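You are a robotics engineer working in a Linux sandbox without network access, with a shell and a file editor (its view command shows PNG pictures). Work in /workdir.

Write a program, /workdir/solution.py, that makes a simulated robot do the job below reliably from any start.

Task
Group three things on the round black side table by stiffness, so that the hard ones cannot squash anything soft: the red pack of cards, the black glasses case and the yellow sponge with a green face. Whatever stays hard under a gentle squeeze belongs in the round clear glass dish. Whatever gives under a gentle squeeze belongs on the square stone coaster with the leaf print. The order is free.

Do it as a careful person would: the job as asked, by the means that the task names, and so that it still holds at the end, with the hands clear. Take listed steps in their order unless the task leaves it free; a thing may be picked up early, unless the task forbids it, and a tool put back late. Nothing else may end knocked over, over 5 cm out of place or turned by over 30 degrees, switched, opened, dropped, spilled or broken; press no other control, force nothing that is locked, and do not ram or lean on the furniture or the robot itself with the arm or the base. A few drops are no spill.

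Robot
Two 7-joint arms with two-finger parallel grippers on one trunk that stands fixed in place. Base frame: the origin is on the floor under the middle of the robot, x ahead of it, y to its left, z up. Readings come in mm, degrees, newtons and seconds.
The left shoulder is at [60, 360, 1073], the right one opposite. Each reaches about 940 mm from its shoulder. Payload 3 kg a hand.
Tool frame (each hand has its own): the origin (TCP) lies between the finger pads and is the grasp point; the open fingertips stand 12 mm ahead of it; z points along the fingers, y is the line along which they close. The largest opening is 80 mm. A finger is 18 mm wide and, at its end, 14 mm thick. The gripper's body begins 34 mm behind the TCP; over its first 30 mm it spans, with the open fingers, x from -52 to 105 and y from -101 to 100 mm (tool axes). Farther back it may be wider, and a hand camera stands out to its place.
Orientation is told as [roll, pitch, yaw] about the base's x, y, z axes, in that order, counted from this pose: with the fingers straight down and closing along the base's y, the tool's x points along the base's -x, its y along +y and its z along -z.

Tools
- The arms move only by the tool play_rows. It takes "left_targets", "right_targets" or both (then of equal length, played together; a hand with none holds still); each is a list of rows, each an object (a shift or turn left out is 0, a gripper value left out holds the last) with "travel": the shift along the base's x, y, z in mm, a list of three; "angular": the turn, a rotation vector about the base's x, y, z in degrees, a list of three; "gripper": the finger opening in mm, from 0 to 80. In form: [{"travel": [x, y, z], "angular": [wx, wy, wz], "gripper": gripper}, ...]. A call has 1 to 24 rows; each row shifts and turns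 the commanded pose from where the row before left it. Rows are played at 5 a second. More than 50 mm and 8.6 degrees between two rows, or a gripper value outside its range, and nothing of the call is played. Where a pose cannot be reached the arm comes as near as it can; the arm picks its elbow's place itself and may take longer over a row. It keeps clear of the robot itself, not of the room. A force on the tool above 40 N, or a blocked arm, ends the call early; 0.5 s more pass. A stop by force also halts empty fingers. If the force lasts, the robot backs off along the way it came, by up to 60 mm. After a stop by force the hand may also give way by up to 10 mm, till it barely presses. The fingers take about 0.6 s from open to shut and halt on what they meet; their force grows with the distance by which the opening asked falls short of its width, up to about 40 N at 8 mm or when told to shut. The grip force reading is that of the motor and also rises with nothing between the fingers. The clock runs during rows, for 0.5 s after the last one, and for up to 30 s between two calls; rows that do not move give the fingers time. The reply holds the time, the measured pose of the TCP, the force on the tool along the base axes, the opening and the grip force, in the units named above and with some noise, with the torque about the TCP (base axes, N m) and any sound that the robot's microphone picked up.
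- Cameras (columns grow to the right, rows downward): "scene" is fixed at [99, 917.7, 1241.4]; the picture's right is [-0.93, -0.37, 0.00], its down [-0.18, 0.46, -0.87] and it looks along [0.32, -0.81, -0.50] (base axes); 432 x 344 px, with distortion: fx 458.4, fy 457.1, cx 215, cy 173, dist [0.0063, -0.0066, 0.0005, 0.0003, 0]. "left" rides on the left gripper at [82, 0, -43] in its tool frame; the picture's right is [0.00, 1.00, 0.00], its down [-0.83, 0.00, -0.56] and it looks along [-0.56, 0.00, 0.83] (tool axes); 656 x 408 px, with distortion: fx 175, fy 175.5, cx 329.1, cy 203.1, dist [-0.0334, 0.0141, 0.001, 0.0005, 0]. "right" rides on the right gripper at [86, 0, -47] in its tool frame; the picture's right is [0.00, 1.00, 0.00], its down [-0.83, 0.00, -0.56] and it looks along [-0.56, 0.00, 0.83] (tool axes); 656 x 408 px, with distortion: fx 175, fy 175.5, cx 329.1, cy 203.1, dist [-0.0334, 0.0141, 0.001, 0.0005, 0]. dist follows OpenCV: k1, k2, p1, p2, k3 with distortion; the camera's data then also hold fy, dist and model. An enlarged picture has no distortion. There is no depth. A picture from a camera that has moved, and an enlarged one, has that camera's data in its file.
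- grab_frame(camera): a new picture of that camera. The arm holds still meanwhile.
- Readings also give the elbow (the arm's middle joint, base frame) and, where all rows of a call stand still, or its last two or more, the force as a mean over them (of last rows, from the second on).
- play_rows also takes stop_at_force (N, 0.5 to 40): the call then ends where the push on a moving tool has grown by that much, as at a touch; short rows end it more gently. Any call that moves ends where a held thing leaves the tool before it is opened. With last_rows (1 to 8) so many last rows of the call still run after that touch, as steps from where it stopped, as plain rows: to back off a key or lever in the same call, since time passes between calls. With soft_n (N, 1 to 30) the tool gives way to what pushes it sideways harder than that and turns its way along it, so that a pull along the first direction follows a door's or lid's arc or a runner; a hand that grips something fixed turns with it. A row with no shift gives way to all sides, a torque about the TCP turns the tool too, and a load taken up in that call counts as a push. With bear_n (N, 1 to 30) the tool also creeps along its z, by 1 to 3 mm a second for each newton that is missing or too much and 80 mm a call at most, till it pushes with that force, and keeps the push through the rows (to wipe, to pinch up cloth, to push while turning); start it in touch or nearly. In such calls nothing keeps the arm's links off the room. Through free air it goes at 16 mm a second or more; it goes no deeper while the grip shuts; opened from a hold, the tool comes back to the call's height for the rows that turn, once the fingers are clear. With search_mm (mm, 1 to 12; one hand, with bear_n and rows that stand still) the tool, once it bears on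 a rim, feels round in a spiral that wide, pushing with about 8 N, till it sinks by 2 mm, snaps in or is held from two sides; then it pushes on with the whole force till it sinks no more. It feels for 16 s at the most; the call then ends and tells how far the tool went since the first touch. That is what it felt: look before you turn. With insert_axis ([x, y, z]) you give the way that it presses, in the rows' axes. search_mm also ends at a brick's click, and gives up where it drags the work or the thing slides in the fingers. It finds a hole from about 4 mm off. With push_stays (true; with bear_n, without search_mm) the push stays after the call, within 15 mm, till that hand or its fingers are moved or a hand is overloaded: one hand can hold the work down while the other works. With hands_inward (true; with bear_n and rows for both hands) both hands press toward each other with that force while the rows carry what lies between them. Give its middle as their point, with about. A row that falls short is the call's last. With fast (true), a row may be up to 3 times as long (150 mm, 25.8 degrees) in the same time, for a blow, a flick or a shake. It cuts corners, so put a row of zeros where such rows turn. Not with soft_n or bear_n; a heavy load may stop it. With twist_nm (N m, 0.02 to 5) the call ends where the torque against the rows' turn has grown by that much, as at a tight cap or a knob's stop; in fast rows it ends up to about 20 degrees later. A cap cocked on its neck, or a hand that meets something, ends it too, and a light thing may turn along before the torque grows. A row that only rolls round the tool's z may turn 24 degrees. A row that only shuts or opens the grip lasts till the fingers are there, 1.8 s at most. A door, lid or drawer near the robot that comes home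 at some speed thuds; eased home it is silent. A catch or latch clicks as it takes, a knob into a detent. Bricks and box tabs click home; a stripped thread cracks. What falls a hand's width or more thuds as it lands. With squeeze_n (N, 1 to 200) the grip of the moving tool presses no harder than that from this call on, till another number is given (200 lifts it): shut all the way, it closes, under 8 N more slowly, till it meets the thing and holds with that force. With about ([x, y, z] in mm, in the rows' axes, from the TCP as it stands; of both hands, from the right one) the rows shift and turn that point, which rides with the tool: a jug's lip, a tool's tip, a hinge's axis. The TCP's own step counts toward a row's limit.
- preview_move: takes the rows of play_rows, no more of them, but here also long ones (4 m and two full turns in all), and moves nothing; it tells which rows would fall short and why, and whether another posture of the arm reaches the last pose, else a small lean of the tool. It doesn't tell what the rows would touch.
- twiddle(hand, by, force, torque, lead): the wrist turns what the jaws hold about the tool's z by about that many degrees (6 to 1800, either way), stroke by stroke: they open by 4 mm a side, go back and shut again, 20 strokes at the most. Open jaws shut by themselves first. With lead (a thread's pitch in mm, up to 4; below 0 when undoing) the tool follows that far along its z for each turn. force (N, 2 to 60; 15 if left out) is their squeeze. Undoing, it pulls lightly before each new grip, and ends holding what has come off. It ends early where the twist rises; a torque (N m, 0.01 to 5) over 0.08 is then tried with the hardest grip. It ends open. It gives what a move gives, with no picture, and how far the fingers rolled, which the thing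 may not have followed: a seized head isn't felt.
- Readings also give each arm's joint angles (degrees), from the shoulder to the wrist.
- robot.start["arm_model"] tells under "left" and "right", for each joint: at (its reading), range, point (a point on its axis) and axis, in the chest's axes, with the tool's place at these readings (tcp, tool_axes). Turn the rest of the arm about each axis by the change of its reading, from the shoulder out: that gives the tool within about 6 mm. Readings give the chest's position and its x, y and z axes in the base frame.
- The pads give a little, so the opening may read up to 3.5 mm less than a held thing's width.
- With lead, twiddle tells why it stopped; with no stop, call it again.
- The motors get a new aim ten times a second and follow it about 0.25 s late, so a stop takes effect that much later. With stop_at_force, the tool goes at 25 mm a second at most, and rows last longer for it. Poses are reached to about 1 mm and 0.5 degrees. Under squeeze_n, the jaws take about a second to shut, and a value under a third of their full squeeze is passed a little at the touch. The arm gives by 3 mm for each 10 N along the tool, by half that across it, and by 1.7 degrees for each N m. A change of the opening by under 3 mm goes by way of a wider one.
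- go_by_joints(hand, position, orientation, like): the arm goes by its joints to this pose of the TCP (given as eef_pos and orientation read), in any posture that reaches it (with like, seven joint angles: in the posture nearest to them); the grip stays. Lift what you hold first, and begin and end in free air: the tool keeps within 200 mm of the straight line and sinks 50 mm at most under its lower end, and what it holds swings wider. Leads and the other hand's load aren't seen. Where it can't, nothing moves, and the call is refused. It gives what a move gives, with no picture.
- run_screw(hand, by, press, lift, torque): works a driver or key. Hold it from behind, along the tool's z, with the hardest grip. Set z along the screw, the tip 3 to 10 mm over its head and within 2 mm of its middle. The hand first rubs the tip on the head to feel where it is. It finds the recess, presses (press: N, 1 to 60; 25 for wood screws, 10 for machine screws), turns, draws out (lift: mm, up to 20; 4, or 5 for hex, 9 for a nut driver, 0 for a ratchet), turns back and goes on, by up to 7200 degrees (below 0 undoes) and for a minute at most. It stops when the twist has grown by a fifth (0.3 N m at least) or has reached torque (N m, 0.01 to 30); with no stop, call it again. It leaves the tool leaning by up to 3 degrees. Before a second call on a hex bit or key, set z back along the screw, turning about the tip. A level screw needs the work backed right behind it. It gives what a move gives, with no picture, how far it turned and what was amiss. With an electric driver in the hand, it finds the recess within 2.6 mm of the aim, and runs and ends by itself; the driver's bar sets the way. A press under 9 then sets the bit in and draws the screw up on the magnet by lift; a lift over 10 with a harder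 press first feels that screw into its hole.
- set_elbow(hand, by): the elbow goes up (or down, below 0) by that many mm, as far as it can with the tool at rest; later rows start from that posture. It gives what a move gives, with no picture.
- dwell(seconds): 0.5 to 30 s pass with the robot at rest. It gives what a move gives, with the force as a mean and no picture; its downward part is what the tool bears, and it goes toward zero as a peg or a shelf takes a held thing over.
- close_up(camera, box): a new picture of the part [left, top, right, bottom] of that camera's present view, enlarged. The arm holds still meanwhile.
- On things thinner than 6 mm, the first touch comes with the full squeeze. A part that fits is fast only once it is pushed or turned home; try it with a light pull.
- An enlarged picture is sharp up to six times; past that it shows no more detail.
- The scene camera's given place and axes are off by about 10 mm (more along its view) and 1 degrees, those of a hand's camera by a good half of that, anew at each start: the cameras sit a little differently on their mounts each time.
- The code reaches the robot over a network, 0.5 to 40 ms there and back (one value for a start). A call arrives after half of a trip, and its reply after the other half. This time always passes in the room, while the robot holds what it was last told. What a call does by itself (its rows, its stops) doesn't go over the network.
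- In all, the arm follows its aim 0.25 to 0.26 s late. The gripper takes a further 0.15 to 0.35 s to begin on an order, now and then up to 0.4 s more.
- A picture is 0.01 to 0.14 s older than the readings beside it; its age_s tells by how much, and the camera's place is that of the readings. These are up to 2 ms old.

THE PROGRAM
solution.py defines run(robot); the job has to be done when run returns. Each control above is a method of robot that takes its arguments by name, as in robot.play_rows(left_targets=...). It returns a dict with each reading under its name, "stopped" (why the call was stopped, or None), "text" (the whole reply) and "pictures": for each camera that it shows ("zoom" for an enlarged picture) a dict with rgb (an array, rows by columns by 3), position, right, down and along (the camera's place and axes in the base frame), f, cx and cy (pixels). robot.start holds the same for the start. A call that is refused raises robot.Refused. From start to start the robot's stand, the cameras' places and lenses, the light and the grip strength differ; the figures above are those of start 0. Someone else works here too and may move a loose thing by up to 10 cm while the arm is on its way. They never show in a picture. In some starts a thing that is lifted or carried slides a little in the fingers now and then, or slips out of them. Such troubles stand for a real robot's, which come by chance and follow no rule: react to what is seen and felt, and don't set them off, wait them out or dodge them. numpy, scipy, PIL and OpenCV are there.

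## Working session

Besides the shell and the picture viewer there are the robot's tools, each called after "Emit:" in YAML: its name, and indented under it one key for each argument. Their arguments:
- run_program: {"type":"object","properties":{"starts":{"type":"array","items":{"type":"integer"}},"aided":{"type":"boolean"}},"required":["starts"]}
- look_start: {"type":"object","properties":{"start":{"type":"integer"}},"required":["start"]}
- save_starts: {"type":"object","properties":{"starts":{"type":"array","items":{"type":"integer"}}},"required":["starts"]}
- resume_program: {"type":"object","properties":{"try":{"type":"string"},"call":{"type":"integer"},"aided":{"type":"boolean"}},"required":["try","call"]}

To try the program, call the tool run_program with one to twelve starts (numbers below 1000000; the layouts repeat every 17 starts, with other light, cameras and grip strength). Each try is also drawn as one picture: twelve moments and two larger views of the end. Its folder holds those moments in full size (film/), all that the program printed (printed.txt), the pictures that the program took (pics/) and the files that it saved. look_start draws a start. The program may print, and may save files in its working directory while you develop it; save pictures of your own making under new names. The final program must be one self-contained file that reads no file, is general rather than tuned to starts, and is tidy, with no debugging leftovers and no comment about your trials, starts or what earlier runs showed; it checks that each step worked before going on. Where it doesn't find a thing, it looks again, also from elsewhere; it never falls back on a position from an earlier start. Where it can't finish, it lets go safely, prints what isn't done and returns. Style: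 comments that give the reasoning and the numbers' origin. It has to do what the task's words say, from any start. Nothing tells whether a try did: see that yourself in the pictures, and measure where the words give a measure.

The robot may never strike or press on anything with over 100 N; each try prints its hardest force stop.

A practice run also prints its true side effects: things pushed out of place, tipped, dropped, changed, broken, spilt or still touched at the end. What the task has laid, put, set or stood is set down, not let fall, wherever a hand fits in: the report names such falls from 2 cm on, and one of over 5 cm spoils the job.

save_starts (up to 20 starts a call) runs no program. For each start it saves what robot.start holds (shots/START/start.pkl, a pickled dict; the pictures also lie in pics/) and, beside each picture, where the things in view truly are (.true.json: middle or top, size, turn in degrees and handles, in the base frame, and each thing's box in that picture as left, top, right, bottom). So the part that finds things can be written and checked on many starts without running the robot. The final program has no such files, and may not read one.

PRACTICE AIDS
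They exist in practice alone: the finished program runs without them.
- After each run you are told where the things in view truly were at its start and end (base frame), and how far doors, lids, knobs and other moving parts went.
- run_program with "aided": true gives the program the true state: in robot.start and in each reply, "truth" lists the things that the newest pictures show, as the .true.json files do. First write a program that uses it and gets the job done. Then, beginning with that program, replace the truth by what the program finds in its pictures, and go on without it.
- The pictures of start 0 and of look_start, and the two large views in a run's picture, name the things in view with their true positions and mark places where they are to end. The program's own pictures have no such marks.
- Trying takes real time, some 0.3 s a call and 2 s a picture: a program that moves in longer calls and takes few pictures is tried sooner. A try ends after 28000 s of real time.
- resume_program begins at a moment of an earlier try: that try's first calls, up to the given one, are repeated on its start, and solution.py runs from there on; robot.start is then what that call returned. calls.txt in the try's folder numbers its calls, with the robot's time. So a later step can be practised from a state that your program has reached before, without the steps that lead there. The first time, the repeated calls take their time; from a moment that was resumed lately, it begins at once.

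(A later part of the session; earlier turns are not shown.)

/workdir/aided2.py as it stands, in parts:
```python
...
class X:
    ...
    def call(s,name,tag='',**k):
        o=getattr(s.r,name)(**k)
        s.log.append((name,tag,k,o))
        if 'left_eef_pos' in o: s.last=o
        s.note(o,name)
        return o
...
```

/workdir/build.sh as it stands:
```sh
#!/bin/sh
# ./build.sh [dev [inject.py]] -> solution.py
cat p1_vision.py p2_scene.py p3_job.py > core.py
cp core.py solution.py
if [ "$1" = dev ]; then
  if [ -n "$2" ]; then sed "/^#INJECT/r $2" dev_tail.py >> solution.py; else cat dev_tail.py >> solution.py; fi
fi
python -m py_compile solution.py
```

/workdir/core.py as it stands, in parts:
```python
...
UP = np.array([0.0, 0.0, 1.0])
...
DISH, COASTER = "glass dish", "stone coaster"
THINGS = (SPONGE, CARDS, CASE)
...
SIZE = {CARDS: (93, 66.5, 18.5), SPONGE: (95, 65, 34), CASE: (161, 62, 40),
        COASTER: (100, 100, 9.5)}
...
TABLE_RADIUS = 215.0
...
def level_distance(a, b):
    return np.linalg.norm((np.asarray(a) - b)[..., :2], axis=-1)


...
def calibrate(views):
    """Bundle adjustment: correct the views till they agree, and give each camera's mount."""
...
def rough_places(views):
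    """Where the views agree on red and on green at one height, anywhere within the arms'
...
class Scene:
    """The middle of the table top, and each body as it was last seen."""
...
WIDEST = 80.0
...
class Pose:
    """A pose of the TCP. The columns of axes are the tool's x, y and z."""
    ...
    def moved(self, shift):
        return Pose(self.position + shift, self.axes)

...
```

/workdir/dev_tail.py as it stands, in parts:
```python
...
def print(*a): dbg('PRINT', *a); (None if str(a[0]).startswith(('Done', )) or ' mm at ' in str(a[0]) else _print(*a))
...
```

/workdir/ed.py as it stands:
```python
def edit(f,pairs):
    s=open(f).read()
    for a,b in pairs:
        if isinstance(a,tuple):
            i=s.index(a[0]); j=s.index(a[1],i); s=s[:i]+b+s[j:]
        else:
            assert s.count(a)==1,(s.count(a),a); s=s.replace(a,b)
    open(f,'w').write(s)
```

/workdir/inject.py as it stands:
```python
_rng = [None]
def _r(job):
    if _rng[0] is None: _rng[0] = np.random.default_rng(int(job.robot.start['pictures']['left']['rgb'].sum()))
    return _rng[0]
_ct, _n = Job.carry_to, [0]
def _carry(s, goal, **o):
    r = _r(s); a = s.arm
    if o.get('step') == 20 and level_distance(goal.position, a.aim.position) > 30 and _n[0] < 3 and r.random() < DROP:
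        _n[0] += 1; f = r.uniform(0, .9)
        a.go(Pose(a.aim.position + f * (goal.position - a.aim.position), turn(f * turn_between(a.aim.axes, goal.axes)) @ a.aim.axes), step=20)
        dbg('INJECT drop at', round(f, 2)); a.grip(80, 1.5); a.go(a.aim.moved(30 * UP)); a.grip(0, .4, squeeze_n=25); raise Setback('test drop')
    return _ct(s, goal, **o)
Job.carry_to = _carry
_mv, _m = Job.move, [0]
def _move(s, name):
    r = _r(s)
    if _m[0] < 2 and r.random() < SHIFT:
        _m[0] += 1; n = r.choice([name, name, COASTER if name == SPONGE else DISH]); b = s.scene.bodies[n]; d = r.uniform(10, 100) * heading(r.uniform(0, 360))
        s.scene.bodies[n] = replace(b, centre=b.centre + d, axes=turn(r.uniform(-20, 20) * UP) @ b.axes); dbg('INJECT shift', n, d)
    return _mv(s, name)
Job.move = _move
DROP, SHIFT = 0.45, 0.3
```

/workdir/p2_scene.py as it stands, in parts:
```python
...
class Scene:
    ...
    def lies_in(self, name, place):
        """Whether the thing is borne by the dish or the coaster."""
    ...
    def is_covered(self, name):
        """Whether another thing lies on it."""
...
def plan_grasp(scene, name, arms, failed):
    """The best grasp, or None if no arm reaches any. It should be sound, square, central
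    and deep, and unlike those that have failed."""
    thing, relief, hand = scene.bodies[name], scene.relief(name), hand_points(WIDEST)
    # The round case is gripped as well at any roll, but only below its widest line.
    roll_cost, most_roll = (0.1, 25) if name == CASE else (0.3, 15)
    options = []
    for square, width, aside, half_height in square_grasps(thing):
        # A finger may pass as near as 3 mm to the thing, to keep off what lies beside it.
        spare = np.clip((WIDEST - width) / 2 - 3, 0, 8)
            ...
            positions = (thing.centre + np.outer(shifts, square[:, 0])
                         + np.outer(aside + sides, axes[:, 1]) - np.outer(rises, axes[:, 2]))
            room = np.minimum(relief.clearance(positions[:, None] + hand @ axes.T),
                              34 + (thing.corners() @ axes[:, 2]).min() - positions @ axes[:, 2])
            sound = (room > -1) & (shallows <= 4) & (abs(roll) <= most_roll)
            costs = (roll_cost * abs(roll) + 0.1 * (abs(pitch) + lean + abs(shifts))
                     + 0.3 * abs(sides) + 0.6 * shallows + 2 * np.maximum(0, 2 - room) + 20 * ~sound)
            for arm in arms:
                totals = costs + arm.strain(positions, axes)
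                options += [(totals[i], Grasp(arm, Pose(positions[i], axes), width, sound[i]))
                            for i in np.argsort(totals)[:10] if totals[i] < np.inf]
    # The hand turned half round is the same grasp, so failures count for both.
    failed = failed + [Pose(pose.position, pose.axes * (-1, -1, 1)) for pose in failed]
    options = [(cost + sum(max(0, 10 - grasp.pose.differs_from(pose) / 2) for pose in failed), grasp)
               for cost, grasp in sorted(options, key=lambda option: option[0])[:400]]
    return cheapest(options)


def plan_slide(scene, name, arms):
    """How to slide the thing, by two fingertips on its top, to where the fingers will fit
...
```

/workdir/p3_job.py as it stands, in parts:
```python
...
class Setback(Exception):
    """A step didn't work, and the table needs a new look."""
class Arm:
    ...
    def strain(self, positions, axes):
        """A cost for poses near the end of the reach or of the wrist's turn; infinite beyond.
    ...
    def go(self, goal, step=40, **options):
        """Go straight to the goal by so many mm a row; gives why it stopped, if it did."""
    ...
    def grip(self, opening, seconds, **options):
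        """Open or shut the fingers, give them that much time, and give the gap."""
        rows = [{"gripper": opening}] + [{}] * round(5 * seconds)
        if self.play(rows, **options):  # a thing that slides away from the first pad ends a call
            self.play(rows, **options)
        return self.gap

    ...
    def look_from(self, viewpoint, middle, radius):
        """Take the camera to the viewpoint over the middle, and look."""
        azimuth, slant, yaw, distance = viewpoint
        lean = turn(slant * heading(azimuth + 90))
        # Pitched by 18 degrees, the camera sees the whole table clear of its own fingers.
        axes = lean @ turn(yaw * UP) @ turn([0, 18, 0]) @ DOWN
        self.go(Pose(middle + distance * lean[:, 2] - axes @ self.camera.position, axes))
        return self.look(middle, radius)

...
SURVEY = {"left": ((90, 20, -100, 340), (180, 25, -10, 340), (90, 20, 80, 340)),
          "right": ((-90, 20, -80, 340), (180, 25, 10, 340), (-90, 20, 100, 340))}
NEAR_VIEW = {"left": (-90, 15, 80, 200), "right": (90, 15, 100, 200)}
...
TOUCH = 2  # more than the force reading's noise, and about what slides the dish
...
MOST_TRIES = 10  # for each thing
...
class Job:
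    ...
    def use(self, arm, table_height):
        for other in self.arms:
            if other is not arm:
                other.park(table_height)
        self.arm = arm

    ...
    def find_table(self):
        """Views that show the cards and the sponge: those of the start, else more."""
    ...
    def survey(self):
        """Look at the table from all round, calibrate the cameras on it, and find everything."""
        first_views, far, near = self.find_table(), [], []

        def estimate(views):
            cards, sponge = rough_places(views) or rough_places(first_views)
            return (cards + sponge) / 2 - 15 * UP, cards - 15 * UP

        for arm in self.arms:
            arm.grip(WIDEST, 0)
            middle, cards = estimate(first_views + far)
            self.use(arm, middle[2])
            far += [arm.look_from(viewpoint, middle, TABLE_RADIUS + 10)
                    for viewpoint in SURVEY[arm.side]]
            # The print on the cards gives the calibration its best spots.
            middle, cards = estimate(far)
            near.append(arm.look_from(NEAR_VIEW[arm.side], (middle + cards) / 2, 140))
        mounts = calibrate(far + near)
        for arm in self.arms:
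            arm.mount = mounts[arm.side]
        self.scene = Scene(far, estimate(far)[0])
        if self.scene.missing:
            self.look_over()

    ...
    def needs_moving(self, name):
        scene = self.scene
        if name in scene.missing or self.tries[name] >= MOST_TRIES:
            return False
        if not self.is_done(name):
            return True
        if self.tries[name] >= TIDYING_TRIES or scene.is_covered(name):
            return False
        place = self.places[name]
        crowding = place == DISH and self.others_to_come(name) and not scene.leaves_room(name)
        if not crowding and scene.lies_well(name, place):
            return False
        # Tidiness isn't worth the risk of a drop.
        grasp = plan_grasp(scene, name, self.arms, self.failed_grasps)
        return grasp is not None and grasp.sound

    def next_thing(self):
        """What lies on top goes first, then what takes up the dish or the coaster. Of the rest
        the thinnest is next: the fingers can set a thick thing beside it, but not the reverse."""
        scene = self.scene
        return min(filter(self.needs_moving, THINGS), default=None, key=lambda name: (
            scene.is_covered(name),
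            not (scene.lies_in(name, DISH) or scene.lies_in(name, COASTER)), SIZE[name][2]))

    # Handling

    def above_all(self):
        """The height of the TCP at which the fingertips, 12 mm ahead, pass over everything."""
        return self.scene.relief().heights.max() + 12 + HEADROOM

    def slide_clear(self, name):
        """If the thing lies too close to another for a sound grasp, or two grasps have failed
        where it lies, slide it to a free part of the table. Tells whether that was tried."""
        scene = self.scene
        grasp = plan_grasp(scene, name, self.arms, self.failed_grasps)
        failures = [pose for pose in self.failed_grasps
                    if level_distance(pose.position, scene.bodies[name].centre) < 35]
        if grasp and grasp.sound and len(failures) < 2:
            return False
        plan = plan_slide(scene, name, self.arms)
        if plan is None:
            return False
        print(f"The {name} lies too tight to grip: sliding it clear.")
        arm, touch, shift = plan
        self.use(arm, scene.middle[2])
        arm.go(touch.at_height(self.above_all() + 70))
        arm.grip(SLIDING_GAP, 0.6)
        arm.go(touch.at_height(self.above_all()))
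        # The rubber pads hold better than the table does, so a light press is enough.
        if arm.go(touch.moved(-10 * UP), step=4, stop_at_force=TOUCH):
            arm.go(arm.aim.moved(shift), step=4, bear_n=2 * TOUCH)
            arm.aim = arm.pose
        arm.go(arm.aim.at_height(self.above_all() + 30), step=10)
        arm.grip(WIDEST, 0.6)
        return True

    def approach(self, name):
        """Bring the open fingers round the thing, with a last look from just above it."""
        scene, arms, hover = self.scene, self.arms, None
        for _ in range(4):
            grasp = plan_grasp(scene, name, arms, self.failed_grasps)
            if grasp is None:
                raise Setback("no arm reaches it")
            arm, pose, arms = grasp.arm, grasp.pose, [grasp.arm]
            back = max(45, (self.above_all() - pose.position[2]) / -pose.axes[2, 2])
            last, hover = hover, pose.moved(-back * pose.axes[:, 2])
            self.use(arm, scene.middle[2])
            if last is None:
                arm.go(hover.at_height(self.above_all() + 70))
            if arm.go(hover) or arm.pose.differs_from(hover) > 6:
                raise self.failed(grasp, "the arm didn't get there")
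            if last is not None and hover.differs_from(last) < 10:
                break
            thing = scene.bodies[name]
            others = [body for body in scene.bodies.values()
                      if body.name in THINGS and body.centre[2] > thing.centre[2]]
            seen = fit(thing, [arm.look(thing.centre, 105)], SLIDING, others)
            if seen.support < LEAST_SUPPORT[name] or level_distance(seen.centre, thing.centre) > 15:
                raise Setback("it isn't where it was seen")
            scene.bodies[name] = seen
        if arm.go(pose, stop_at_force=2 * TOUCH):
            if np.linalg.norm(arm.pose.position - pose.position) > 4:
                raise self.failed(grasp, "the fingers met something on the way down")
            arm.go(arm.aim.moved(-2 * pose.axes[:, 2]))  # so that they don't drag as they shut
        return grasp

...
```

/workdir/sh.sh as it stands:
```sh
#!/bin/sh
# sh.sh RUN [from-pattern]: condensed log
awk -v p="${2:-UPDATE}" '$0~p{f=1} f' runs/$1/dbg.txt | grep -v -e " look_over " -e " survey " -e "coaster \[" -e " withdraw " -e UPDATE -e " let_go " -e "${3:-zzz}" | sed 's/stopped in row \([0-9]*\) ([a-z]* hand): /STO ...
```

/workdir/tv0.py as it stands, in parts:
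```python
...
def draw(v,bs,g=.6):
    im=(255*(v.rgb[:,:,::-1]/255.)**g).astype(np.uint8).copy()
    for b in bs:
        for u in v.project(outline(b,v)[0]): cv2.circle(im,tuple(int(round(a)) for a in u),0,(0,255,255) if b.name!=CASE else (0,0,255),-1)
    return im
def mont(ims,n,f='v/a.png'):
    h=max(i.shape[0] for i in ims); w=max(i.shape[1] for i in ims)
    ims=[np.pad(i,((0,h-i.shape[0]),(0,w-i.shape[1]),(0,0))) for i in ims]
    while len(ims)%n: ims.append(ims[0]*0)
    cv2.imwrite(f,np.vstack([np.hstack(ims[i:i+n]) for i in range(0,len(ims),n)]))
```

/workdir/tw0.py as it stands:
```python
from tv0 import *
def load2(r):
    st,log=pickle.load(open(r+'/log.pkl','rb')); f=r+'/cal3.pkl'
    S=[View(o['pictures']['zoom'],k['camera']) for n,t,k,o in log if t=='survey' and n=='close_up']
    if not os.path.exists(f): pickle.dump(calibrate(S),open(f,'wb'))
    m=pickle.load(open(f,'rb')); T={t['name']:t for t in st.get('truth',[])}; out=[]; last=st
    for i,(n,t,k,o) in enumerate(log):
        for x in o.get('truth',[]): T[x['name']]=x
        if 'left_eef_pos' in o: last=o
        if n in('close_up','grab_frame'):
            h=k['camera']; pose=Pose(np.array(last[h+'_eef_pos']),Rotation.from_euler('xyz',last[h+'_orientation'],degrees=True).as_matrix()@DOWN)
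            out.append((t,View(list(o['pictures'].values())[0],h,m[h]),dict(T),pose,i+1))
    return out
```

```bash
cd /workdir && export OMP_NUM_THREADS=1 && python - <<'E'
from ed import edit
edit('p3_job.py',[
(("        first_views, far, near = self.find_table()","        mounts = calibrate("),'''        first_views, far, near = self.find_table(), [], []

        def estimate():
            """The rough middle of the table top, and the cards' place on it. The views of one
            arm lie too close together to tell the height without those of the start."""
            cards, sponge = rough_places(first_views + far) or rough_places(first_views)
            return (cards + sponge) / 2 - 15 * UP, cards - 15 * UP

        middle, cards = estimate()
        for arm in self.arms:
            arm.grip(WIDEST, 0)
            self.use(arm, middle[2])
            far += [arm.look_from(viewpoint, middle, TABLE_RADIUS + 10)
                    for viewpoint in SURVEY[arm.side]]
            # The print on the cards gives the calibration its best spots.
            middle, cards = estimate()
            near.append(arm.look_from(NEAR_VIEW[arm.side], (middle + cards) / 2, 140))
'''),
("Scene(far, estimate(far)[0])","Scene(far, estimate()[0])"),
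('''        self.go(Pose(middle + distance * lean[:, 2] - axes @ self.camera.position, axes))
''','''        goal = Pose(middle + distance * lean[:, 2] - axes @ self.camera.position, axes)
        if distance < 300:  # so near, a rough guess of the table's height may be too rough
            self.go(goal.moved((300 - distance) * lean[:, 2]))
            self.go(goal, stop_at_force=2 * TOUCH)
        else:
            self.go(goal)
'''),
])
E
for s in 40 41 44 47; do echo $s; grep -A40 "INJECT drop" runs/016_start$s/dbg.txt | grep -e INJECT -e "^    [spg][pal][oca][nks]" | grep -v dish | cut -c1-110 | head -8; done 2>/dev/null | head -0;  ./sh.sh 016_start43 "approach pack" "\(case\|dish\) \[" | grep -v " approach " | head -50
```

```text
GRASP [606.6 -78.7 554.6] True cards [618.8 -60.2 545.2] yaw 45 tilt 0 sup 0.98 ERR [-0.2 -0.2 1.2] true yaw -45.0 tilt 0
 73 squeeze cards r [606.9 -79.8 555. ] [ 5. -10. 44.] gap 67.1 F [0.6, 0.5, 0.3] 2 
 74 squeeze cards r [606.9 -79.8 555. ] [ 5. -10. 44.] gap 67.0 F [0.1, 0.4, -0.4] 5 
 75 squeeze cards r [606.9 -79.8 555. ] [ 5. -10. 44.] gap 66.5 F [-0.1, -0.2, -0.5] 8 
PRINT The cards stays hard: 67 mm at 2 N, 66 mm at 8 N.
 76 squeeze cards r [606.9 -79.8 555. ] [ 5. -10. 44.] gap 66.2 F [0.2, 0.2, 0.2] 25 
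 77 transport cards r [606.9 -78.7 566.5] [ 5. -10. 44.] gap 66.2 F [-0.7, 0.2, -1.1] 
 78 transport cards r [606.7 -78.9 656.1] [ 5. -10. 44.] gap 66.2 F [0.3, -0.1, -0.1] 
 79 transport cards r [597. -64.5 655.9] [ 4. -9. 42.] gap 66.2 F [0.1, -1.1, -1.5] 
INJECT drop at 0.09
 80 transport cards r [597.1 -64.6 655.8] [ 4. -9. 42.] gap 80.3 F [-0.3, -0.1, 0.4] 
 81 transport cards r [596.7 -64.8 685.7] [ 4. -9. 42.] gap 80.3 F [-0.2, 0.0, -0.9] 
 82 transport cards r [596.7 -64.8 685.7] [ 4. -9. 42.] gap 0.0 F [-1.0, -0.1, -0.4] 25 
PRINT The cards needs another try: test drop.
 cards [613.5 -48.6 545.2] yaw 44 tilt 0 sup 0.93 ERR [-0.5 0.4 1.2] true yaw -46.0 tilt 0
 sponge [517.4 -0.2 576.4] yaw 13 tilt 44 sup 0.76 ERR [-0.6 -0.2 -0.6] true yaw None tilt None
GRASP [623.4 -43.7 560.9] False cards [614.2 -48.6 545.2] yaw 44 tilt 0 sup 0.94 ERR [0.2 0.4 1.2] true yaw -46.0 tilt 0
 104 squeeze cards r [624.7 -43.1 563.7] [10. 0. 44.] gap 28.8 F [-0.3, -0.8, 2.8] 2 
PRINT The cards needs another try: the fingers closed to 29 mm, not 66.
 cards [602.5 -31.3 545.2] yaw 44 tilt 0 sup 0.90 ERR [-0.5 0.7 1.2] true yaw -46.0 tilt 0
 sponge [515.2 0.2 576.4] yaw 10 tilt 44 sup 0.84 ERR [-0.8 0.2 -0.6] true yaw None tilt None
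GRASP [614.2 -24.7 560.7] False cards [603. -31.4 545.2] yaw 43 tilt 0 sup 0.91 ERR [0. 0.6 1.2] true yaw -46.0 tilt 0
 123 squeeze cards r [613.6 -25.2 562.5] [10. 10. 45.] gap 56.5 F [-0.1, 0.0, 0.9] 2 STOP the held thing left the tool; the commanded p
 124 squeeze cards r [615.1 -25.9 563.8] [10. 10. 45.] gap 42.6 F [2.9, 0.3, 2.1] 2 
PRINT The cards needs another try: the fingers closed to 43 mm, not 66.
 cards [597.3 -19.1 545.2] yaw 45 tilt 0 sup 0.84 ERR [-0.7 -0.1 1.2] true yaw -45.0 tilt 0
 sponge [512.2 1. 576.4] yaw 11 tilt 44 sup 0.81 ERR [-0.8 1. -1.6] true yaw None tilt None
GRASP [615.7 -4.9 560.7] False cards [597.6 -18.9 545.2] yaw 45 tilt 0 sup 0.90 ERR [-0.4 0.1 1.2] true yaw -45.0 tilt 0
 143 squeeze cards r [615.8 -5.3 561.1] [10. 10. 45.] gap 66.7 F [-0.6, -1.1, 0.2] 2 
 144 squeeze cards r [615.8 -5.3 561.1] [10. 10. 45.] gap 66.7 F [-0.7, 0.3, 0.5] 5 
 145 squeeze cards r [615.8 -5.3 561.1] [10. 10. 45.] gap 66.5 F [-0.5, 0.9, 0.2] 8 
 146 squeeze cards r [615.8 -5.4 561. ] [10. 10. 45.] gap 65.8 F [-0.2, -0.4, 0.5] 25 
 147 transport cards r [615.8 -5.7 567.7] [10. 10. 45.] gap 42.7 F [0.7, -0.8, 0.3] STOP the held thing left the tool; the commanded po
PRINT The cards needs another try: the grip didn't hold.
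 cards [585.3 -1. 545.2] yaw 54 tilt 0 sup 0.86 ERR [-0.7 0. 1.2] true yaw -36.0 tilt 0
 sponge [496.4 2.1 578.3] yaw 6 tilt 40 sup 0.85 ERR [-0.6 0.1 -1.7] true yaw None tilt None
PRINT The cards needs another try: the fingers met something on the way down.
 cards [585.4 -0.9 545.2] yaw 54 tilt 0 sup 0.86 ERR [-0.6 0.1 1.2] true yaw -36.0 tilt 0
 sponge [496.4 2.1 578.3] yaw 6 tilt 40 sup 0.72 ERR [-0.6 0.1 -1.7] true yaw None tilt None
PRINT The cards needs another try: the fingers met something on the way down.
 cards [585.3 -0.9 545.2] yaw 54 tilt 0 sup 0.87 ERR [-0.7 0.1 1.2] true yaw -36.0 tilt 0
 sponge [496.5 2.2 578.3] yaw 6 tilt 40 sup 0.75 ERR [-0.5 0.2 -1.7] true yaw None tilt None
PRINT The cards needs another try: the fingers met something on the way down.
 cards [585.2 -1. 545.2] yaw 54 tilt 0 sup 0.86 ERR [-0.8 0. 1.2] true yaw -36.0 tilt 0
 sponge [496.2 2.1 578.3] yaw 6 tilt 40 sup 0.82 ERR [-0.8 0.1 -1.7] true yaw None tilt None
PRINT The cards needs another try: the fingers met something on the way down.
 cards [585.5 -1. 545.2] yaw 54 tilt 0 sup 0.85 ERR [-0.5 -0. 1.2] true yaw -36.0 tilt 0
 sponge [496.5 1.9 578.3] yaw 6 tilt 40 sup 0.80 ERR [-0.5 -0.1 -1.7] true yaw None tilt None
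PRINT The cards needs another try: the fingers met something on the way down.
 cards [585.3 -0.9 545.2] yaw 54 tilt 0 sup 0.86 ERR [-0.7 0.1 1.2] true yaw -36.0 tilt 0
```

```bash
cd /workdir && export OMP_NUM_THREADS=1 && cat > tw8.py <<'E'
from tw0 import *
# tw8.py RUN call... : the views, with the truth's centres
o=load2(sys.argv[1]); ims=[]
for c in map(int,sys.argv[2:]):
    t,v,T,p,n=min(o,key=lambda x:abs(x[4]-c)); im=draw(v,[]); im=cv2.resize(im,None,fx=440/im.shape[1],fy=440/im.shape[1],interpolation=cv2.INTER_AREA); cv2.putText(im,f'{n} {t[:9]}',(3,14),0,.5,(0,255,255)); ims.append(im)
mont(ims,3)
E
python tw8.py runs/016_start43 93 95 97 160 162 164
```

```text
(no output)
```

View /workdir/v/a.png

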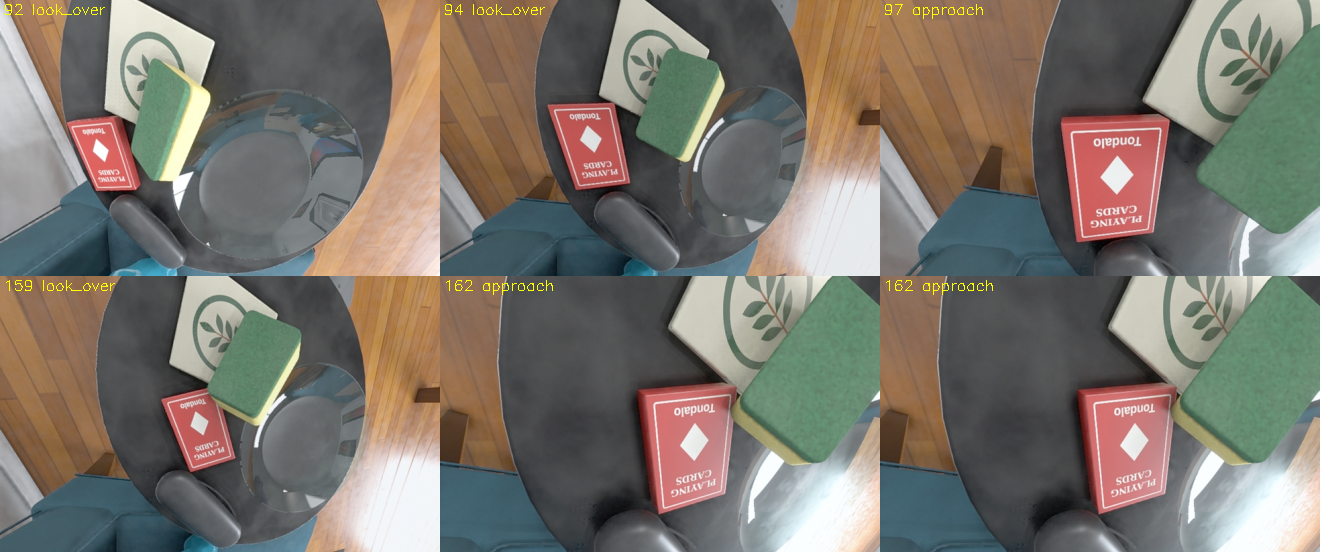

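```bash
cd /workdir && export OMP_NUM_THREADS=1 && python - <<'E'
from ed import edit
edit('p2_scene.py',[
('''                totals = costs + arm.strain(positions, axes)
''','''                totals = np.where(room > -8, costs + arm.strain(positions, axes), np.inf)
'''),
('''"""The best grasp, or None if no arm reaches any.''','''"""The best grasp, or None if no arm can get at it.'''),
])
edit('p3_job.py',[
('''        # Tidiness isn't worth the risk of a drop.
        grasp = plan_grasp(scene, name, self.arms, self.failed_grasps)
        return grasp is not None and grasp.sound
''','''        return self.has_sound_grasp(name)  # else tidiness isn't worth the risk of a drop

    def has_sound_grasp(self, name):
        """Whether there is one by the plan, and two grasps haven't failed where the thing lies."""
        grasp = plan_grasp(self.scene, name, self.arms, self.failed_grasps)
        failures = sum(level_distance(pose.position, self.scene.bodies[name].centre) < 35
                       for pose in self.failed_grasps)
        return grasp is not None and grasp.sound and failures < 2
'''),
(("    def next_thing(","    # Handling"),'''    def next_thing(self):
        """What lies on top and is easy to get at goes first, then what takes up a place or is
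        known to be soft. Of the rest the thinnest is next: the fingers can set a thick thing
        beside a thin one, but not the reverse."""
        scene = self.scene

        def rank(name):
            easy = self.has_sound_grasp(name) or plan_slide(scene, name, self.arms)
            urgent = (scene.lies_in(name, DISH) or scene.lies_in(name, COASTER)
                      or self.places.get(name) == COASTER)
            return (scene.is_covered(name), not easy, self.tries[name] > MOST_TRIES / 2,
                    not urgent, SIZE[name][2])

        return min(filter(self.needs_moving, THINGS), default=None, key=rank)

'''),
(('''        """If the thing lies too close''','''        print(f"The {name} lies too tight'''),'''        """If the thing lies too close to another for a sound grasp, slide it to a free spot.
        Tells whether that was tried."""
        scene = self.scene
        plan = None if self.has_sound_grasp(name) else plan_slide(scene, name, self.arms)
        if plan is None:
            return False
'''),
('raise Setback("no arm reaches it")','raise Setback("no arm can get at it")'),
])
E
./build.sh dev inject.py; ./sh.sh 016_start45 "approach glasses" "\(cards\|dish\|sponge\) \[" | grep -v " approach " | head -12; for s in 40 41 44 47; do ./sh.sh 016_start$s UPDATE "dish \[" | grep -A9 "INJECT drop" | grep -e INJECT -e "^ [sc][pa][ors]" | cut -c1-60 | tr '\n' ';' | cut -c1-700; echo; done
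```

```text
GRASP [671.2 72. 557.8] True case [677.2 70.2 557.2] yaw -107 tilt 9 sup 0.99 ERR [-0.8 0.2 2.2] true yaw -107.0 tilt 15
 96 squeeze case l [671.5 71.6 559.6] [ 4. 1. -107.] gap 71.6 F [0.5, -0.3, 0.9] 2 
 97 squeeze case l [671.5 71.6 559.6] [ 4. 1. -107.] gap 72.0 F [0.2, 0.4, -0.1] 5 
 98 squeeze case l [671.5 71.6 559.6] [ 4. 1. -107.] gap 71.5 F [-0.4, 0.8, -0.1] 8 
PRINT The case stays hard: 72 mm at 2 N, 72 mm at 8 N.
 99 squeeze case l [671.4 71.6 559.4] [ 4. 1. -107.] gap 69.4 F [-0.2, 0.6, -0.5] 25 
 100 transport case l [670.9 71.5 569.9] [ 4. 1. -107.] gap 59.6 F [-1.0, 0.4, 0.0] 
PRINT The case needs another try: the grip didn't hold.
 case [671.8 72.3 556.5] yaw 73 tilt 24 sup 0.92 ERR [-1.2 0.3 1.5] true yaw -107.0 tilt 15
GRASP [658.8 55.3 559.5] True case [670.1 72.6 556.5] yaw 72 tilt 24 sup 0.96 ERR [-1.9 1.6 1.5] true yaw -107.0 tilt 15
 121 squeeze case l [659.2 55.5 559.6] [ -1. 0. -108.] gap 71.1 F [-0.4, -0.1, 0.1] 2 
 122 squeeze case l [659.3 55.5 559.6] [ -1. 0. -108.] gap 71.1 F [0.0, 0.1, -0.3] 5 
INJECT drop at 0.7; cards [583.4 -94.6 545.4] yaw 45 tilt 0 sup 0.88 ERR [0.4 0; sponge [474.5 -40.9 575.8] yaw 17 tilt 44 sup 0.63 ERR [ 0.; case [650.8 31.2 556.1] yaw 72 tilt 0 sup 0.87 ERR [0.8 0.2;INJECT drop at 0.08; cards [581.7 -85.5 545.4] yaw 47 tilt 0 sup 0.76 ERR [-0.3 ; sponge [474.2 -41.7 575.8] yaw 17 tilt 44 sup 0.58 ERR [ 0.; case [650. 30. 556.1] yaw 73 tilt 0 sup 0.77 ERR [-0. -1. 1;

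INJECT drop at 0.18; cards [618.6 -58.4 543.8] yaw 45 tilt 0 sup 0.88 ERR [-0.4 ; sponge [507.1 104.5 558. ] yaw 39 tilt 0 sup 0.86 ERR [ 0.1; case [682.6 67.3 554.5] yaw 75 tilt 0 sup 0.85 ERR [ 0.6 0.;INJECT shift sponge [33.2 34. 0. ];INJECT drop at 0.05; cards [474.1 129.5 556.8] yaw 93 tilt 11 sup 0.84 ERR [ 1.1; sponge [500. -39.3 561. ] yaw 15 tilt 0 sup 0.68 ERR [-0. 1; case [674.8 70. 554.5] yaw 75 tilt 0 sup 0.90 ERR [ 0.8 1. ;INJECT drop at 0.65; cards [474.3 129.3 556.8] yaw 94 tilt 11 sup 0.86 ERR [ 1.3; sponge [499.9 -39.2 561. ] yaw 16 tilt 0 sup 0.82 ERR [-0.1; case [528.4 122.8 567.9] yaw -92 tilt 28 sup 0.86 ERR [ 0.4;

INJECT drop at 0.49; cards [653.6 -95.8 545.1] yaw 45 tilt 0 sup 0.94 ERR [-0.4 ; sponge [538.8 34.5 575. ] yaw 17 tilt 28 sup 0.94 ERR [ 0.8; case [717.8 30.3 555.9] yaw 74 tilt 0 sup 0.89 ERR [-0.2 -1;INJECT drop at 0.7; cards [602.4 27.9 589.1] yaw 62 tilt 0 sup 0.83 ERR [-0.6 0; sponge [535. -73.8 562.4] yaw 16 tilt 0 sup 0.83 ERR [-1. 2; case [716.6 31.4 555.9] yaw 74 tilt 0 sup 0.87 ERR [-1.4 -0;INJECT drop at 0.49; cards [556.6 88.4 552. ] yaw 73 tilt 0 sup 0.84 ERR [ 0.6 -; sponge [536.1 -75.1 562.4] yaw 16 tilt 0 sup 0.78 ERR [0.1 ; case [718.2 30.2 555.9] yaw 74 tilt 0 sup 0.89 ERR [ 0.2 -1;

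INJECT drop at 0.03; cards [490.5 159.3 556.6] yaw 30 tilt 13 sup 0.83 ERR [ 0.5; sponge [499.8 -40.4 562.6] yaw 17 tilt 0 sup 0.81 ERR [-0.2; case [675.3 71.4 556.1] yaw 74 tilt 0 sup 0.91 ERR [-0.7 0.;
```

```bash
cd /workdir && sed -i "s/and r.random() < DROP:/and r.random() < DROP and a.gap > 55:/; s/DROP, SHIFT = 0.45, 0.3/DROP, SHIFT = 0.6, 0.15/; s/r.uniform(0, .9)/r.uniform(0.1, .9)/" inject.py && ./build.sh dev inject.py
```

```text
(no output)
```

Emit:
run_program:
  starts: [40,45,49,50,51,52,53,54,55,56]
  aided: true

```text
start 40: the program ran to its end; ended at 547 s after 313 calls; force stops 0; side effects: glasses case was let fall 3 cm into its place; picture: runs/017_start40/film.png
truly, at the start (base frame, mm): sponge middle [473.0, 94.0, 557.0]; stone coaster middle [465.0, -76.0, 540.0], turned -163.0 degrees; pack of cards middle [583.0, -95.0, 544.0], turned -45.0 degrees; glass dish middle [473.0, 94.0, 557.0], turned -160.0 degrees; glasses case middle [647.0, 32.0, 555.0], turned -105.0 degrees; lattice cushion middle [959.0, 140.0, 617.0]; plain lumbar cushion middle [997.0, 26.0, 844.0]
truly, at the end (base frame, mm): sponge middle [462.0, -73.0, 561.0]; stone coaster middle [465.0, -76.0, 540.0], turned -163.0 degrees; pack of cards middle [497.0, 65.0, 558.0], turned -48.0 degrees; glass dish middle [473.0, 94.0, 557.0], turned -160.0 degrees; glasses case middle [468.0, 108.0, 570.0], turned -141.0 degrees
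The sponge needs another try: the way is blocked, or the stone coaster has moved.
The glasses case needs another try: it isn't where it was seen.
The glasses case needs another try: test drop.
The glasses case needs another try: the fingers met something on the way down.
The glasses case needs another try: it isn't where it was seen.
The glasses case needs another try: the fingers met something on the way down.
The glasses case needs another try: the fingers met something on the way down.
The glasses case needs another try: the fingers met something on the way down.
The glasses case needs another try: the fingers met something on the way down.
The glasses case needs another try: the fingers met something on the way down.
The glasses case needs another try: the fingers met something on the way down.
NOT DONE: the glasses case has not been set down in its place.

start 45: the program ran to its end; ended at 528 s after 275 calls; force stops 2, the hardest at 40 N; side effects: glass dish was pushed out of place; card deck was dropped, not set down; pack of cards was let fall 6 cm into its place; picture: runs/017_start45/film.png
truly, at the start (base frame, mm): sponge middle [508.0, 129.0, 557.0]; stone coaster middle [500.0, -40.0, 540.0], turned -163.0 degrees; pack of cards middle [619.0, -60.0, 544.0], turned -45.0 degrees; glass dish middle [508.0, 129.0, 557.0], turned -160.0 degrees; glasses case middle [682.0, 67.0, 555.0], turned -105.0 degrees
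truly, at the end (base frame, mm): sponge middle [496.0, -41.0, 561.0]; stone coaster middle [498.0, -41.0, 540.0], turned -161.0 degrees; pack of cards middle [431.0, 136.0, 569.0], turned -175.0 degrees; glass dish middle [459.0, 140.0, 557.0], turned -159.0 degrees; glasses case middle [484.0, 139.0, 566.0], turned -94.0 degrees
The pack of cards needs another try: test drop.
The pack of cards lies too tight to grip: sliding it clear.
The pack of cards lies too tight to grip: sliding it clear.
The pack of cards needs another try: the grip didn't hold.
The pack of cards lies too tight to grip: sliding it clear.
The pack of cards lies too tight to grip: sliding it clear.
The pack of cards needs another try: test drop.
The pack of cards needs another try: the grip didn't hold.
The pack of cards needs another try: the arm didn't get there.
The pack of cards needs another try: the grip didn't hold.
NOT DONE: the pack of cards has not been set down in its place.

start 49: the program ran to its end; ended at 434 s after 241 calls; force stops 0; side effects: none; picture: runs/017_start49/film.png
truly, at the start (base frame, mm): sponge middle [544.0, 94.0, 557.0]; stone coaster middle [535.0, -76.0, 540.0], turned -163.0 degrees; pack of cards middle [654.0, -95.0, 544.0], turned -45.0 degrees; glass dish middle [544.0, 94.0, 557.0], turned -160.0 degrees; glasses case middle [718.0, 32.0, 555.0], turned -105.0 degrees
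truly, at the end (base frame, mm): sponge middle [537.0, -76.0, 561.0]; stone coaster middle [535.0, -76.0, 540.0], turned -163.0 degrees; pack of cards middle [571.0, 72.0, 557.0], turned -41.0 degrees; glass dish middle [545.0, 94.0, 557.0], turned -160.0 degrees; glasses case middle [529.0, 106.0, 573.0], turned -130.0 degrees
The pack of cards needs another try: test drop.
The glasses case needs another try: it isn't where it was seen.
The glasses case needs another try: test drop.
The glasses case needs another try: the fingers closed to 39 mm, not 72.
The glasses case needs another try: the fingers closed to 52 mm, not 72.
The glasses case needs another try: the fingers closed to 48 mm, not 72.

start 50: the program ran to its end; ended at 448 s after 257 calls; force stops 0; side effects: none; picture: runs/017_start50/film.png
truly, at the start (base frame, mm): sponge middle [544.0, 94.0, 557.0]; stone coaster middle [535.0, -76.0, 540.0], turned -163.0 degrees; pack of cards middle [654.0, -95.0, 544.0], turned -45.0 degrees; glass dish middle [544.0, 94.0, 557.0], turned -160.0 degrees; glasses case middle [718.0, 32.0, 555.0], turned -105.0 degrees
truly, at the end (base frame, mm): sponge middle [535.0, -74.0, 561.0]; stone coaster middle [535.0, -76.0, 540.0], turned -163.0 degrees; pack of cards middle [565.0, 69.0, 556.0], turned -47.0 degrees; glass dish middle [544.0, 94.0, 557.0], turned -159.0 degrees; glasses case middle [524.0, 115.0, 570.0], turned -137.0 degrees
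The pack of cards needs another try: test drop.
The pack of cards lies too tight to grip: sliding it clear.
The pack of cards lies too tight to grip: sliding it clear.
The pack of cards needs another try: test drop.
The sponge needs another try: it isn't where it was seen.
The glasses case needs another try: test drop.

start 51: the program ran to its end; ended at 320 s after 178 calls; force stops 0; side effects: glasses case was let fall 4 cm into its place; picture: runs/017_start51/film.png
truly, at the start (base frame, mm): sponge middle [473.0, 94.0, 557.0]; stone coaster middle [465.0, -76.0, 540.0], turned -163.0 degrees; pack of cards middle [583.0, -95.0, 544.0], turned -45.0 degrees; glass dish middle [473.0, 94.0, 557.0], turned -160.0 degrees; glasses case middle [647.0, 32.0, 555.0], turned -105.0 degrees; lattice cushion middle [959.0, 140.0, 617.0]; plain lumbar cushion middle [997.0, 26.0, 844.0]
truly, at the end (base frame, mm): sponge middle [462.0, -76.0, 561.0]; stone coaster middle [465.0, -76.0, 540.0], turned -163.0 degrees; pack of cards middle [500.0, 72.0, 557.0], turned -40.0 degrees; glass dish middle [473.0, 93.0, 557.0], turned -160.0 degrees; glasses case middle [460.0, 103.0, 572.0], turned -128.0 degrees
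The pack of cards needs another try: it isn't where it was seen.
The glasses case needs another try: test drop.
The glasses case needs another try: the fingers closed to 39 mm, not 72.
NOT DONE: the glasses case was not found.

start 52: the program ran to its end; ended at 234 s after 129 calls; force stops 0; side effects: none; picture: runs/017_start52/film.png
truly, at the start (base frame, mm): sponge middle [508.0, 129.0, 557.0]; stone coaster middle [500.0, -40.0, 540.0], turned -163.0 degrees; pack of cards middle [619.0, -60.0, 544.0], turned -45.0 degrees; glass dish middle [508.0, 129.0, 557.0], turned -160.0 degrees; glasses case middle [682.0, 67.0, 555.0], turned -105.0 degrees
truly, at the end (base frame, mm): sponge middle [500.0, -41.0, 561.0]; stone coaster middle [500.0, -40.0, 540.0], turned -163.0 degrees; pack of cards middle [536.0, 113.0, 556.0], turned -30.0 degrees; glass dish middle [508.0, 129.0, 557.0], turned -160.0 degrees; glasses case middle [486.0, 144.0, 570.0], turned -122.0 degrees
The glasses case needs another try: test drop.

start 53: the program ran to its end; ended at 458 s after 262 calls; force stops 0; side effects: none; picture: runs/017_start53/film.png
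truly, at the start (base frame, mm): sponge middle [544.0, 94.0, 557.0]; stone coaster middle [535.0, -76.0, 540.0], turned -163.0 degrees; pack of cards middle [654.0, -95.0, 544.0], turned -45.0 degrees; glass dish middle [544.0, 94.0, 557.0], turned -160.0 degrees; glasses case middle [718.0, 32.0, 555.0], turned -105.0 degrees
truly, at the end (base frame, mm): sponge middle [533.0, -78.0, 561.0]; stone coaster middle [535.0, -76.0, 540.0], turned -163.0 degrees; pack of cards middle [564.0, 70.0, 556.0], turned -49.0 degrees; glass dish middle [543.0, 96.0, 557.0], turned -160.0 degrees; glasses case middle [534.0, 112.0, 571.0], turned -141.0 degrees
The glasses case needs another try: test drop.
The glasses case needs another try: it isn't where it was seen.
The glasses case needs another try: it isn't where it was seen.
The glasses case needs another try: it isn't where it was seen.
The glasses case needs another try: it isn't where it was seen.
The glasses case needs another try: the arm didn't get there.
The glasses case needs another try: it isn't where it was seen.
The glasses case needs another try: it isn't where it was seen.
The glasses case needs another try: the fingers met something on the way down.
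The glasses case needs another try: the fingers met something on the way down.
NOT DONE: the glasses case has not been set down in its place.

start 54: the program ran to its end; ended at 315 s after 182 calls; force stops 0; side effects: none; picture: runs/017_start54/film.png
truly, at the start (base frame, mm): sponge middle [473.0, 94.0, 557.0]; stone coaster middle [465.0, -76.0, 540.0], turned -163.0 degrees; pack of cards middle [583.0, -95.0, 544.0], turned -45.0 degrees; glass dish middle [473.0, 94.0, 557.0], turned -160.0 degrees; glasses case middle [647.0, 32.0, 555.0], turned -105.0 degrees
truly, at the end (base frame, mm): sponge middle [462.0, -77.0, 561.0]; stone coaster middle [464.0, -76.0, 540.0], turned -163.0 degrees; pack of cards middle [503.0, 88.0, 556.0], turned 1.0 degrees; glass dish middle [471.0, 88.0, 557.0], turned -157.0 degrees; glasses case middle [439.0, 86.0, 570.0], turned -90.0 degrees
The pack of cards needs another try: test drop.
The pack of cards needs another try: test drop.
The pack of cards needs another try: test drop.

start 55: the program ran to its end; ended at 432 s after 249 calls; force stops 0; side effects: glasses case was dropped, not set down; glasses case was let fall 6 cm into its place; picture: runs/017_start55/film.png
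truly, at the start (base frame, mm): sponge middle [508.0, 129.0, 557.0]; stone coaster middle [500.0, -40.0, 540.0], turned -163.0 degrees; pack of cards middle [619.0, -60.0, 544.0], turned -45.0 degrees; glass dish middle [508.0, 129.0, 557.0], turned -160.0 degrees; glasses case middle [682.0, 67.0, 555.0], turned -105.0 degrees
truly, at the end (base frame, mm): sponge middle [500.0, -39.0, 561.0]; stone coaster middle [500.0, -40.0, 540.0], turned -163.0 degrees; pack of cards middle [481.0, 150.0, 556.0], turned -41.0 degrees; glass dish middle [508.0, 129.0, 557.0], turned -161.0 degrees; glasses case middle [648.0, 72.0, 566.0], turned -122.0 degrees
The glasses case needs another try: test drop.
The glasses case needs another try: it isn't where it was seen.
The glasses case needs another try: it isn't where it was seen.
The glasses case needs another try: it isn't where it was seen.
The glasses case needs another try: it isn't where it was seen.
The glasses case needs another try: it isn't where it was seen.
The glasses case needs another try: it isn't where it was seen.
The glasses case needs another try: it isn't where it was seen.
The glasses case needs another try: it isn't where it was seen.
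The glasses case needs another try: it isn't where it was seen.
NOT DONE: the glasses case has not been set down in its place.

start 56: the program ran to its end; ended at 479 s after 259 calls; force stops 0; side effects: glasses case was let fall 5 cm into its place; picture: runs/017_start56/film.png
truly, at the start (base frame, mm): sponge middle [544.0, 94.0, 557.0]; stone coaster middle [535.0, -76.0, 540.0], turned -163.0 degrees; pack of cards middle [654.0, -95.0, 544.0], turned -45.0 degrees; glass dish middle [544.0, 94.0, 557.0], turned -160.0 degrees; glasses case middle [718.0, 32.0, 555.0], turned -105.0 degrees
truly, at the end (base frame, mm): sponge middle [535.0, -76.0, 561.0]; stone coaster middle [535.0, -76.0, 540.0], turned -163.0 degrees; pack of cards middle [571.0, 73.0, 558.0], turned -41.0 degrees; glass dish middle [542.0, 96.0, 557.0], turned -160.0 degrees; glasses case middle [534.0, 112.0, 570.0], turned -136.0 degrees
The glasses case needs another try: test drop.
The glasses case lies too tight to grip: sliding it clear.
The glasses case needs another try: test drop.
The glasses case needs another try: it isn't where it was seen.
The glasses case needs another try: it isn't where it was seen.
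The glasses case needs another try: it isn't where it was seen.
The glasses case needs another try: it isn't where it was seen.
The glasses case needs another try: it isn't where it was seen.
The glasses case needs another try: it isn't where it was seen.
NOT DONE: the glasses case was not found.
```

```bash
cd /workdir; for s in 55 56 53 51 40 49; do echo "== $s"; awk '/INJECT drop/{f=1} f' runs/017_start$s/dbg.txt | grep -e "^    glasses case" -e "^GRASP.*case" -e "PRINT The glass" | sed 's/glasses case//; s/  */ /g; s/PRINT The needs another try//' | cut -c1-125 | awk '!s[substr($0,1,12) substr($0,length($0)-18)]++' | head -9; done
```

```text
== 55
: test drop.
 [661.2 70.4 553. ] yaw 58 tilt 5 sup 0.67 ERR [ 13.2 -1.6 -13. ] true yaw -122.0 tilt 83
: it isn't where it was seen.
 [660.9 69.8 553. ] yaw 58 tilt 5 sup 0.64 ERR [ 12.9 -2.2 -13. ] true yaw -122.0 tilt 83
 [661.3 70. 553. ] yaw 58 tilt 5 sup 0.65 ERR [ 13.3 -2. -13. ] true yaw -122.0 tilt 83
 [661. 69.6 553. ] yaw 58 tilt 5 sup 0.66 ERR [ 13. -2.4 -13. ] true yaw -122.0 tilt 83
 [660. 69.3 553.9] yaw 59 tilt 7 sup 0.69 ERR [ 12. -2.7 -12.1] true yaw -122.0 tilt 83
 [660.5 69.7 553.9] yaw 59 tilt 7 sup 0.70 ERR [ 12.5 -2.3 -12.1] true yaw -122.0 tilt 83
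 [660.4 69.3 553.9] yaw 59 tilt 7 sup 0.70 ERR [ 12.4 -2.7 -12.1] true yaw -122.0 tilt 83
== 56
: test drop.
 [688.6 43. 555.7] yaw 71 tilt 0 sup 0.90 ERR [ 1.6 -0. 0.7] true yaw -108.0 tilt 1
PRINT The lies too tight to grip: sliding it clear.
 [706.3 33.2 555.7] yaw 71 tilt 0 sup 0.90 ERR [1.3 0.2 0.7] true yaw -108.0 tilt 0
GRASP [703.6 44.7 558.7] True [705.6 33.5 555.7] yaw 71 tilt 0 sup 0.96 ERR [0.6 0.5 0.7] true yaw -108.0 tilt 0
 [494.5 153.8 571.7] yaw -139 tilt 1 sup 0.51 ERR [-39.5 41.8 1.7] true yaw -136.0 tilt 40
: it isn't where it was seen.
 [494.6 154.1 571.7] yaw -139 tilt 1 sup 0.52 ERR [-39.4 42.1 1.7] true yaw -136.0 tilt 40
 [494.9 154.3 572. ] yaw -139 tilt 2 sup 0.53 ERR [-39.1 42.3 2. ] true yaw -136.0 tilt 40
== 53
: test drop.
 [503.9 163.1 569.1] yaw -140 tilt 6 sup 0.55 ERR [-30.1 50.1 -1.9] true yaw -141.0 tilt 43
: it isn't where it was seen.
 [502.6 161.7 569.1] yaw -140 tilt 6 sup 0.52 ERR [-31.4 48.7 -1.9] true yaw -141.0 tilt 43
 [503.7 162. 569.9] yaw -140 tilt 6 sup 0.56 ERR [-30.3 49. -1.1] true yaw -141.0 tilt 43
 [503.9 162.4 569.9] yaw -140 tilt 6 sup 0.52 ERR [-30.1 49.4 -1.1] true yaw -141.0 tilt 43
: the arm didn't get there.
 [503.8 162. 570. ] yaw 39 tilt 6 sup 0.58 ERR [-30.2 49. -1. ] true yaw -141.0 tilt 43
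 [504.3 162.8 570. ] yaw -140 tilt 6 sup 0.50 ERR [-29.7 49.8 -1. ] true yaw -141.0 tilt 43
== 51
: test drop.
 [453.5 110.6 562.3] yaw 50 tilt 13 sup 0.59 ERR [ -2.5 5.6 -10.7] true yaw -126.0 tilt 90
GRASP [461.1 127.2 577.8] False [456.3 109. 562.3] yaw 61 tilt 13 sup 0.75 ERR [ 0.3 4. -10.7] true yaw -126.0 tilt 90
: the fingers closed to 39 mm, not 72.
 [456.3 109. 562.3] yaw 61 tilt 13 sup 0.75 ERR [-3.7 6. -9.7] true yaw -128.0 tilt 113
== 40
: test drop.
 [445.5 166.3 575.3] yaw -140 tilt 3 sup 0.54 ERR [-22.5 56.3 4.3] true yaw -141.0 tilt 48
: the fingers met something on the way down.
 [446.6 167.2 575.3] yaw -140 tilt 3 sup 0.51 ERR [-21.4 58.2 4.3] true yaw -141.0 tilt 48
: it isn't where it was seen.
 [446.7 167.3 575.3] yaw -140 tilt 3 sup 0.50 ERR [-21.3 58.3 4.3] true yaw -141.0 tilt 48
 [447.5 167.7 567.5] yaw 37 tilt 1 sup 0.55 ERR [-20.5 58.7 -2.5] true yaw -142.0 tilt 50
 [447.3 167.4 567.5] yaw 37 tilt 1 sup 0.55 ERR [-20.7 58.4 -2.5] true yaw -142.0 tilt 49
 [447.7 167.4 567.5] yaw 37 tilt 1 sup 0.52 ERR [-20.3 58.4 -2.5] true yaw -142.0 tilt 49
== 49
 [716.9 32.7 556.7] yaw 74 tilt 0 sup 0.93 ERR [-1.1 0.7 1.7] true yaw -105.0 tilt 1
: it isn't where it was seen.
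 [716.1 32.2 556.7] yaw 75 tilt 0 sup 0.91 ERR [-1.9 0.2 1.7] true yaw -105.0 tilt 1
GRASP [710.5 31.4 557.1] True [716.6 29.8 556.7] yaw 75 tilt 0 sup 0.94 ERR [-1.4 -2.2 1.7] true yaw -105.0 tilt 1
PRINT The stays hard: 64 mm at 2 N, 63 mm at 8 N.
: test drop.
 [526.7 117.1 588.8] yaw 41 tilt 2 sup 0.68 ERR [ 6.7 -5.9 12.8] true yaw -140.0 tilt 69
GRASP [524. 122.2 589.5] True [528.2 117.5 588.8] yaw 41 tilt 2 sup 0.63 ERR [ 8.2 -5.5 12.8] true yaw -140.0 tilt 69
: the fingers closed to 39 mm, not 72.
```

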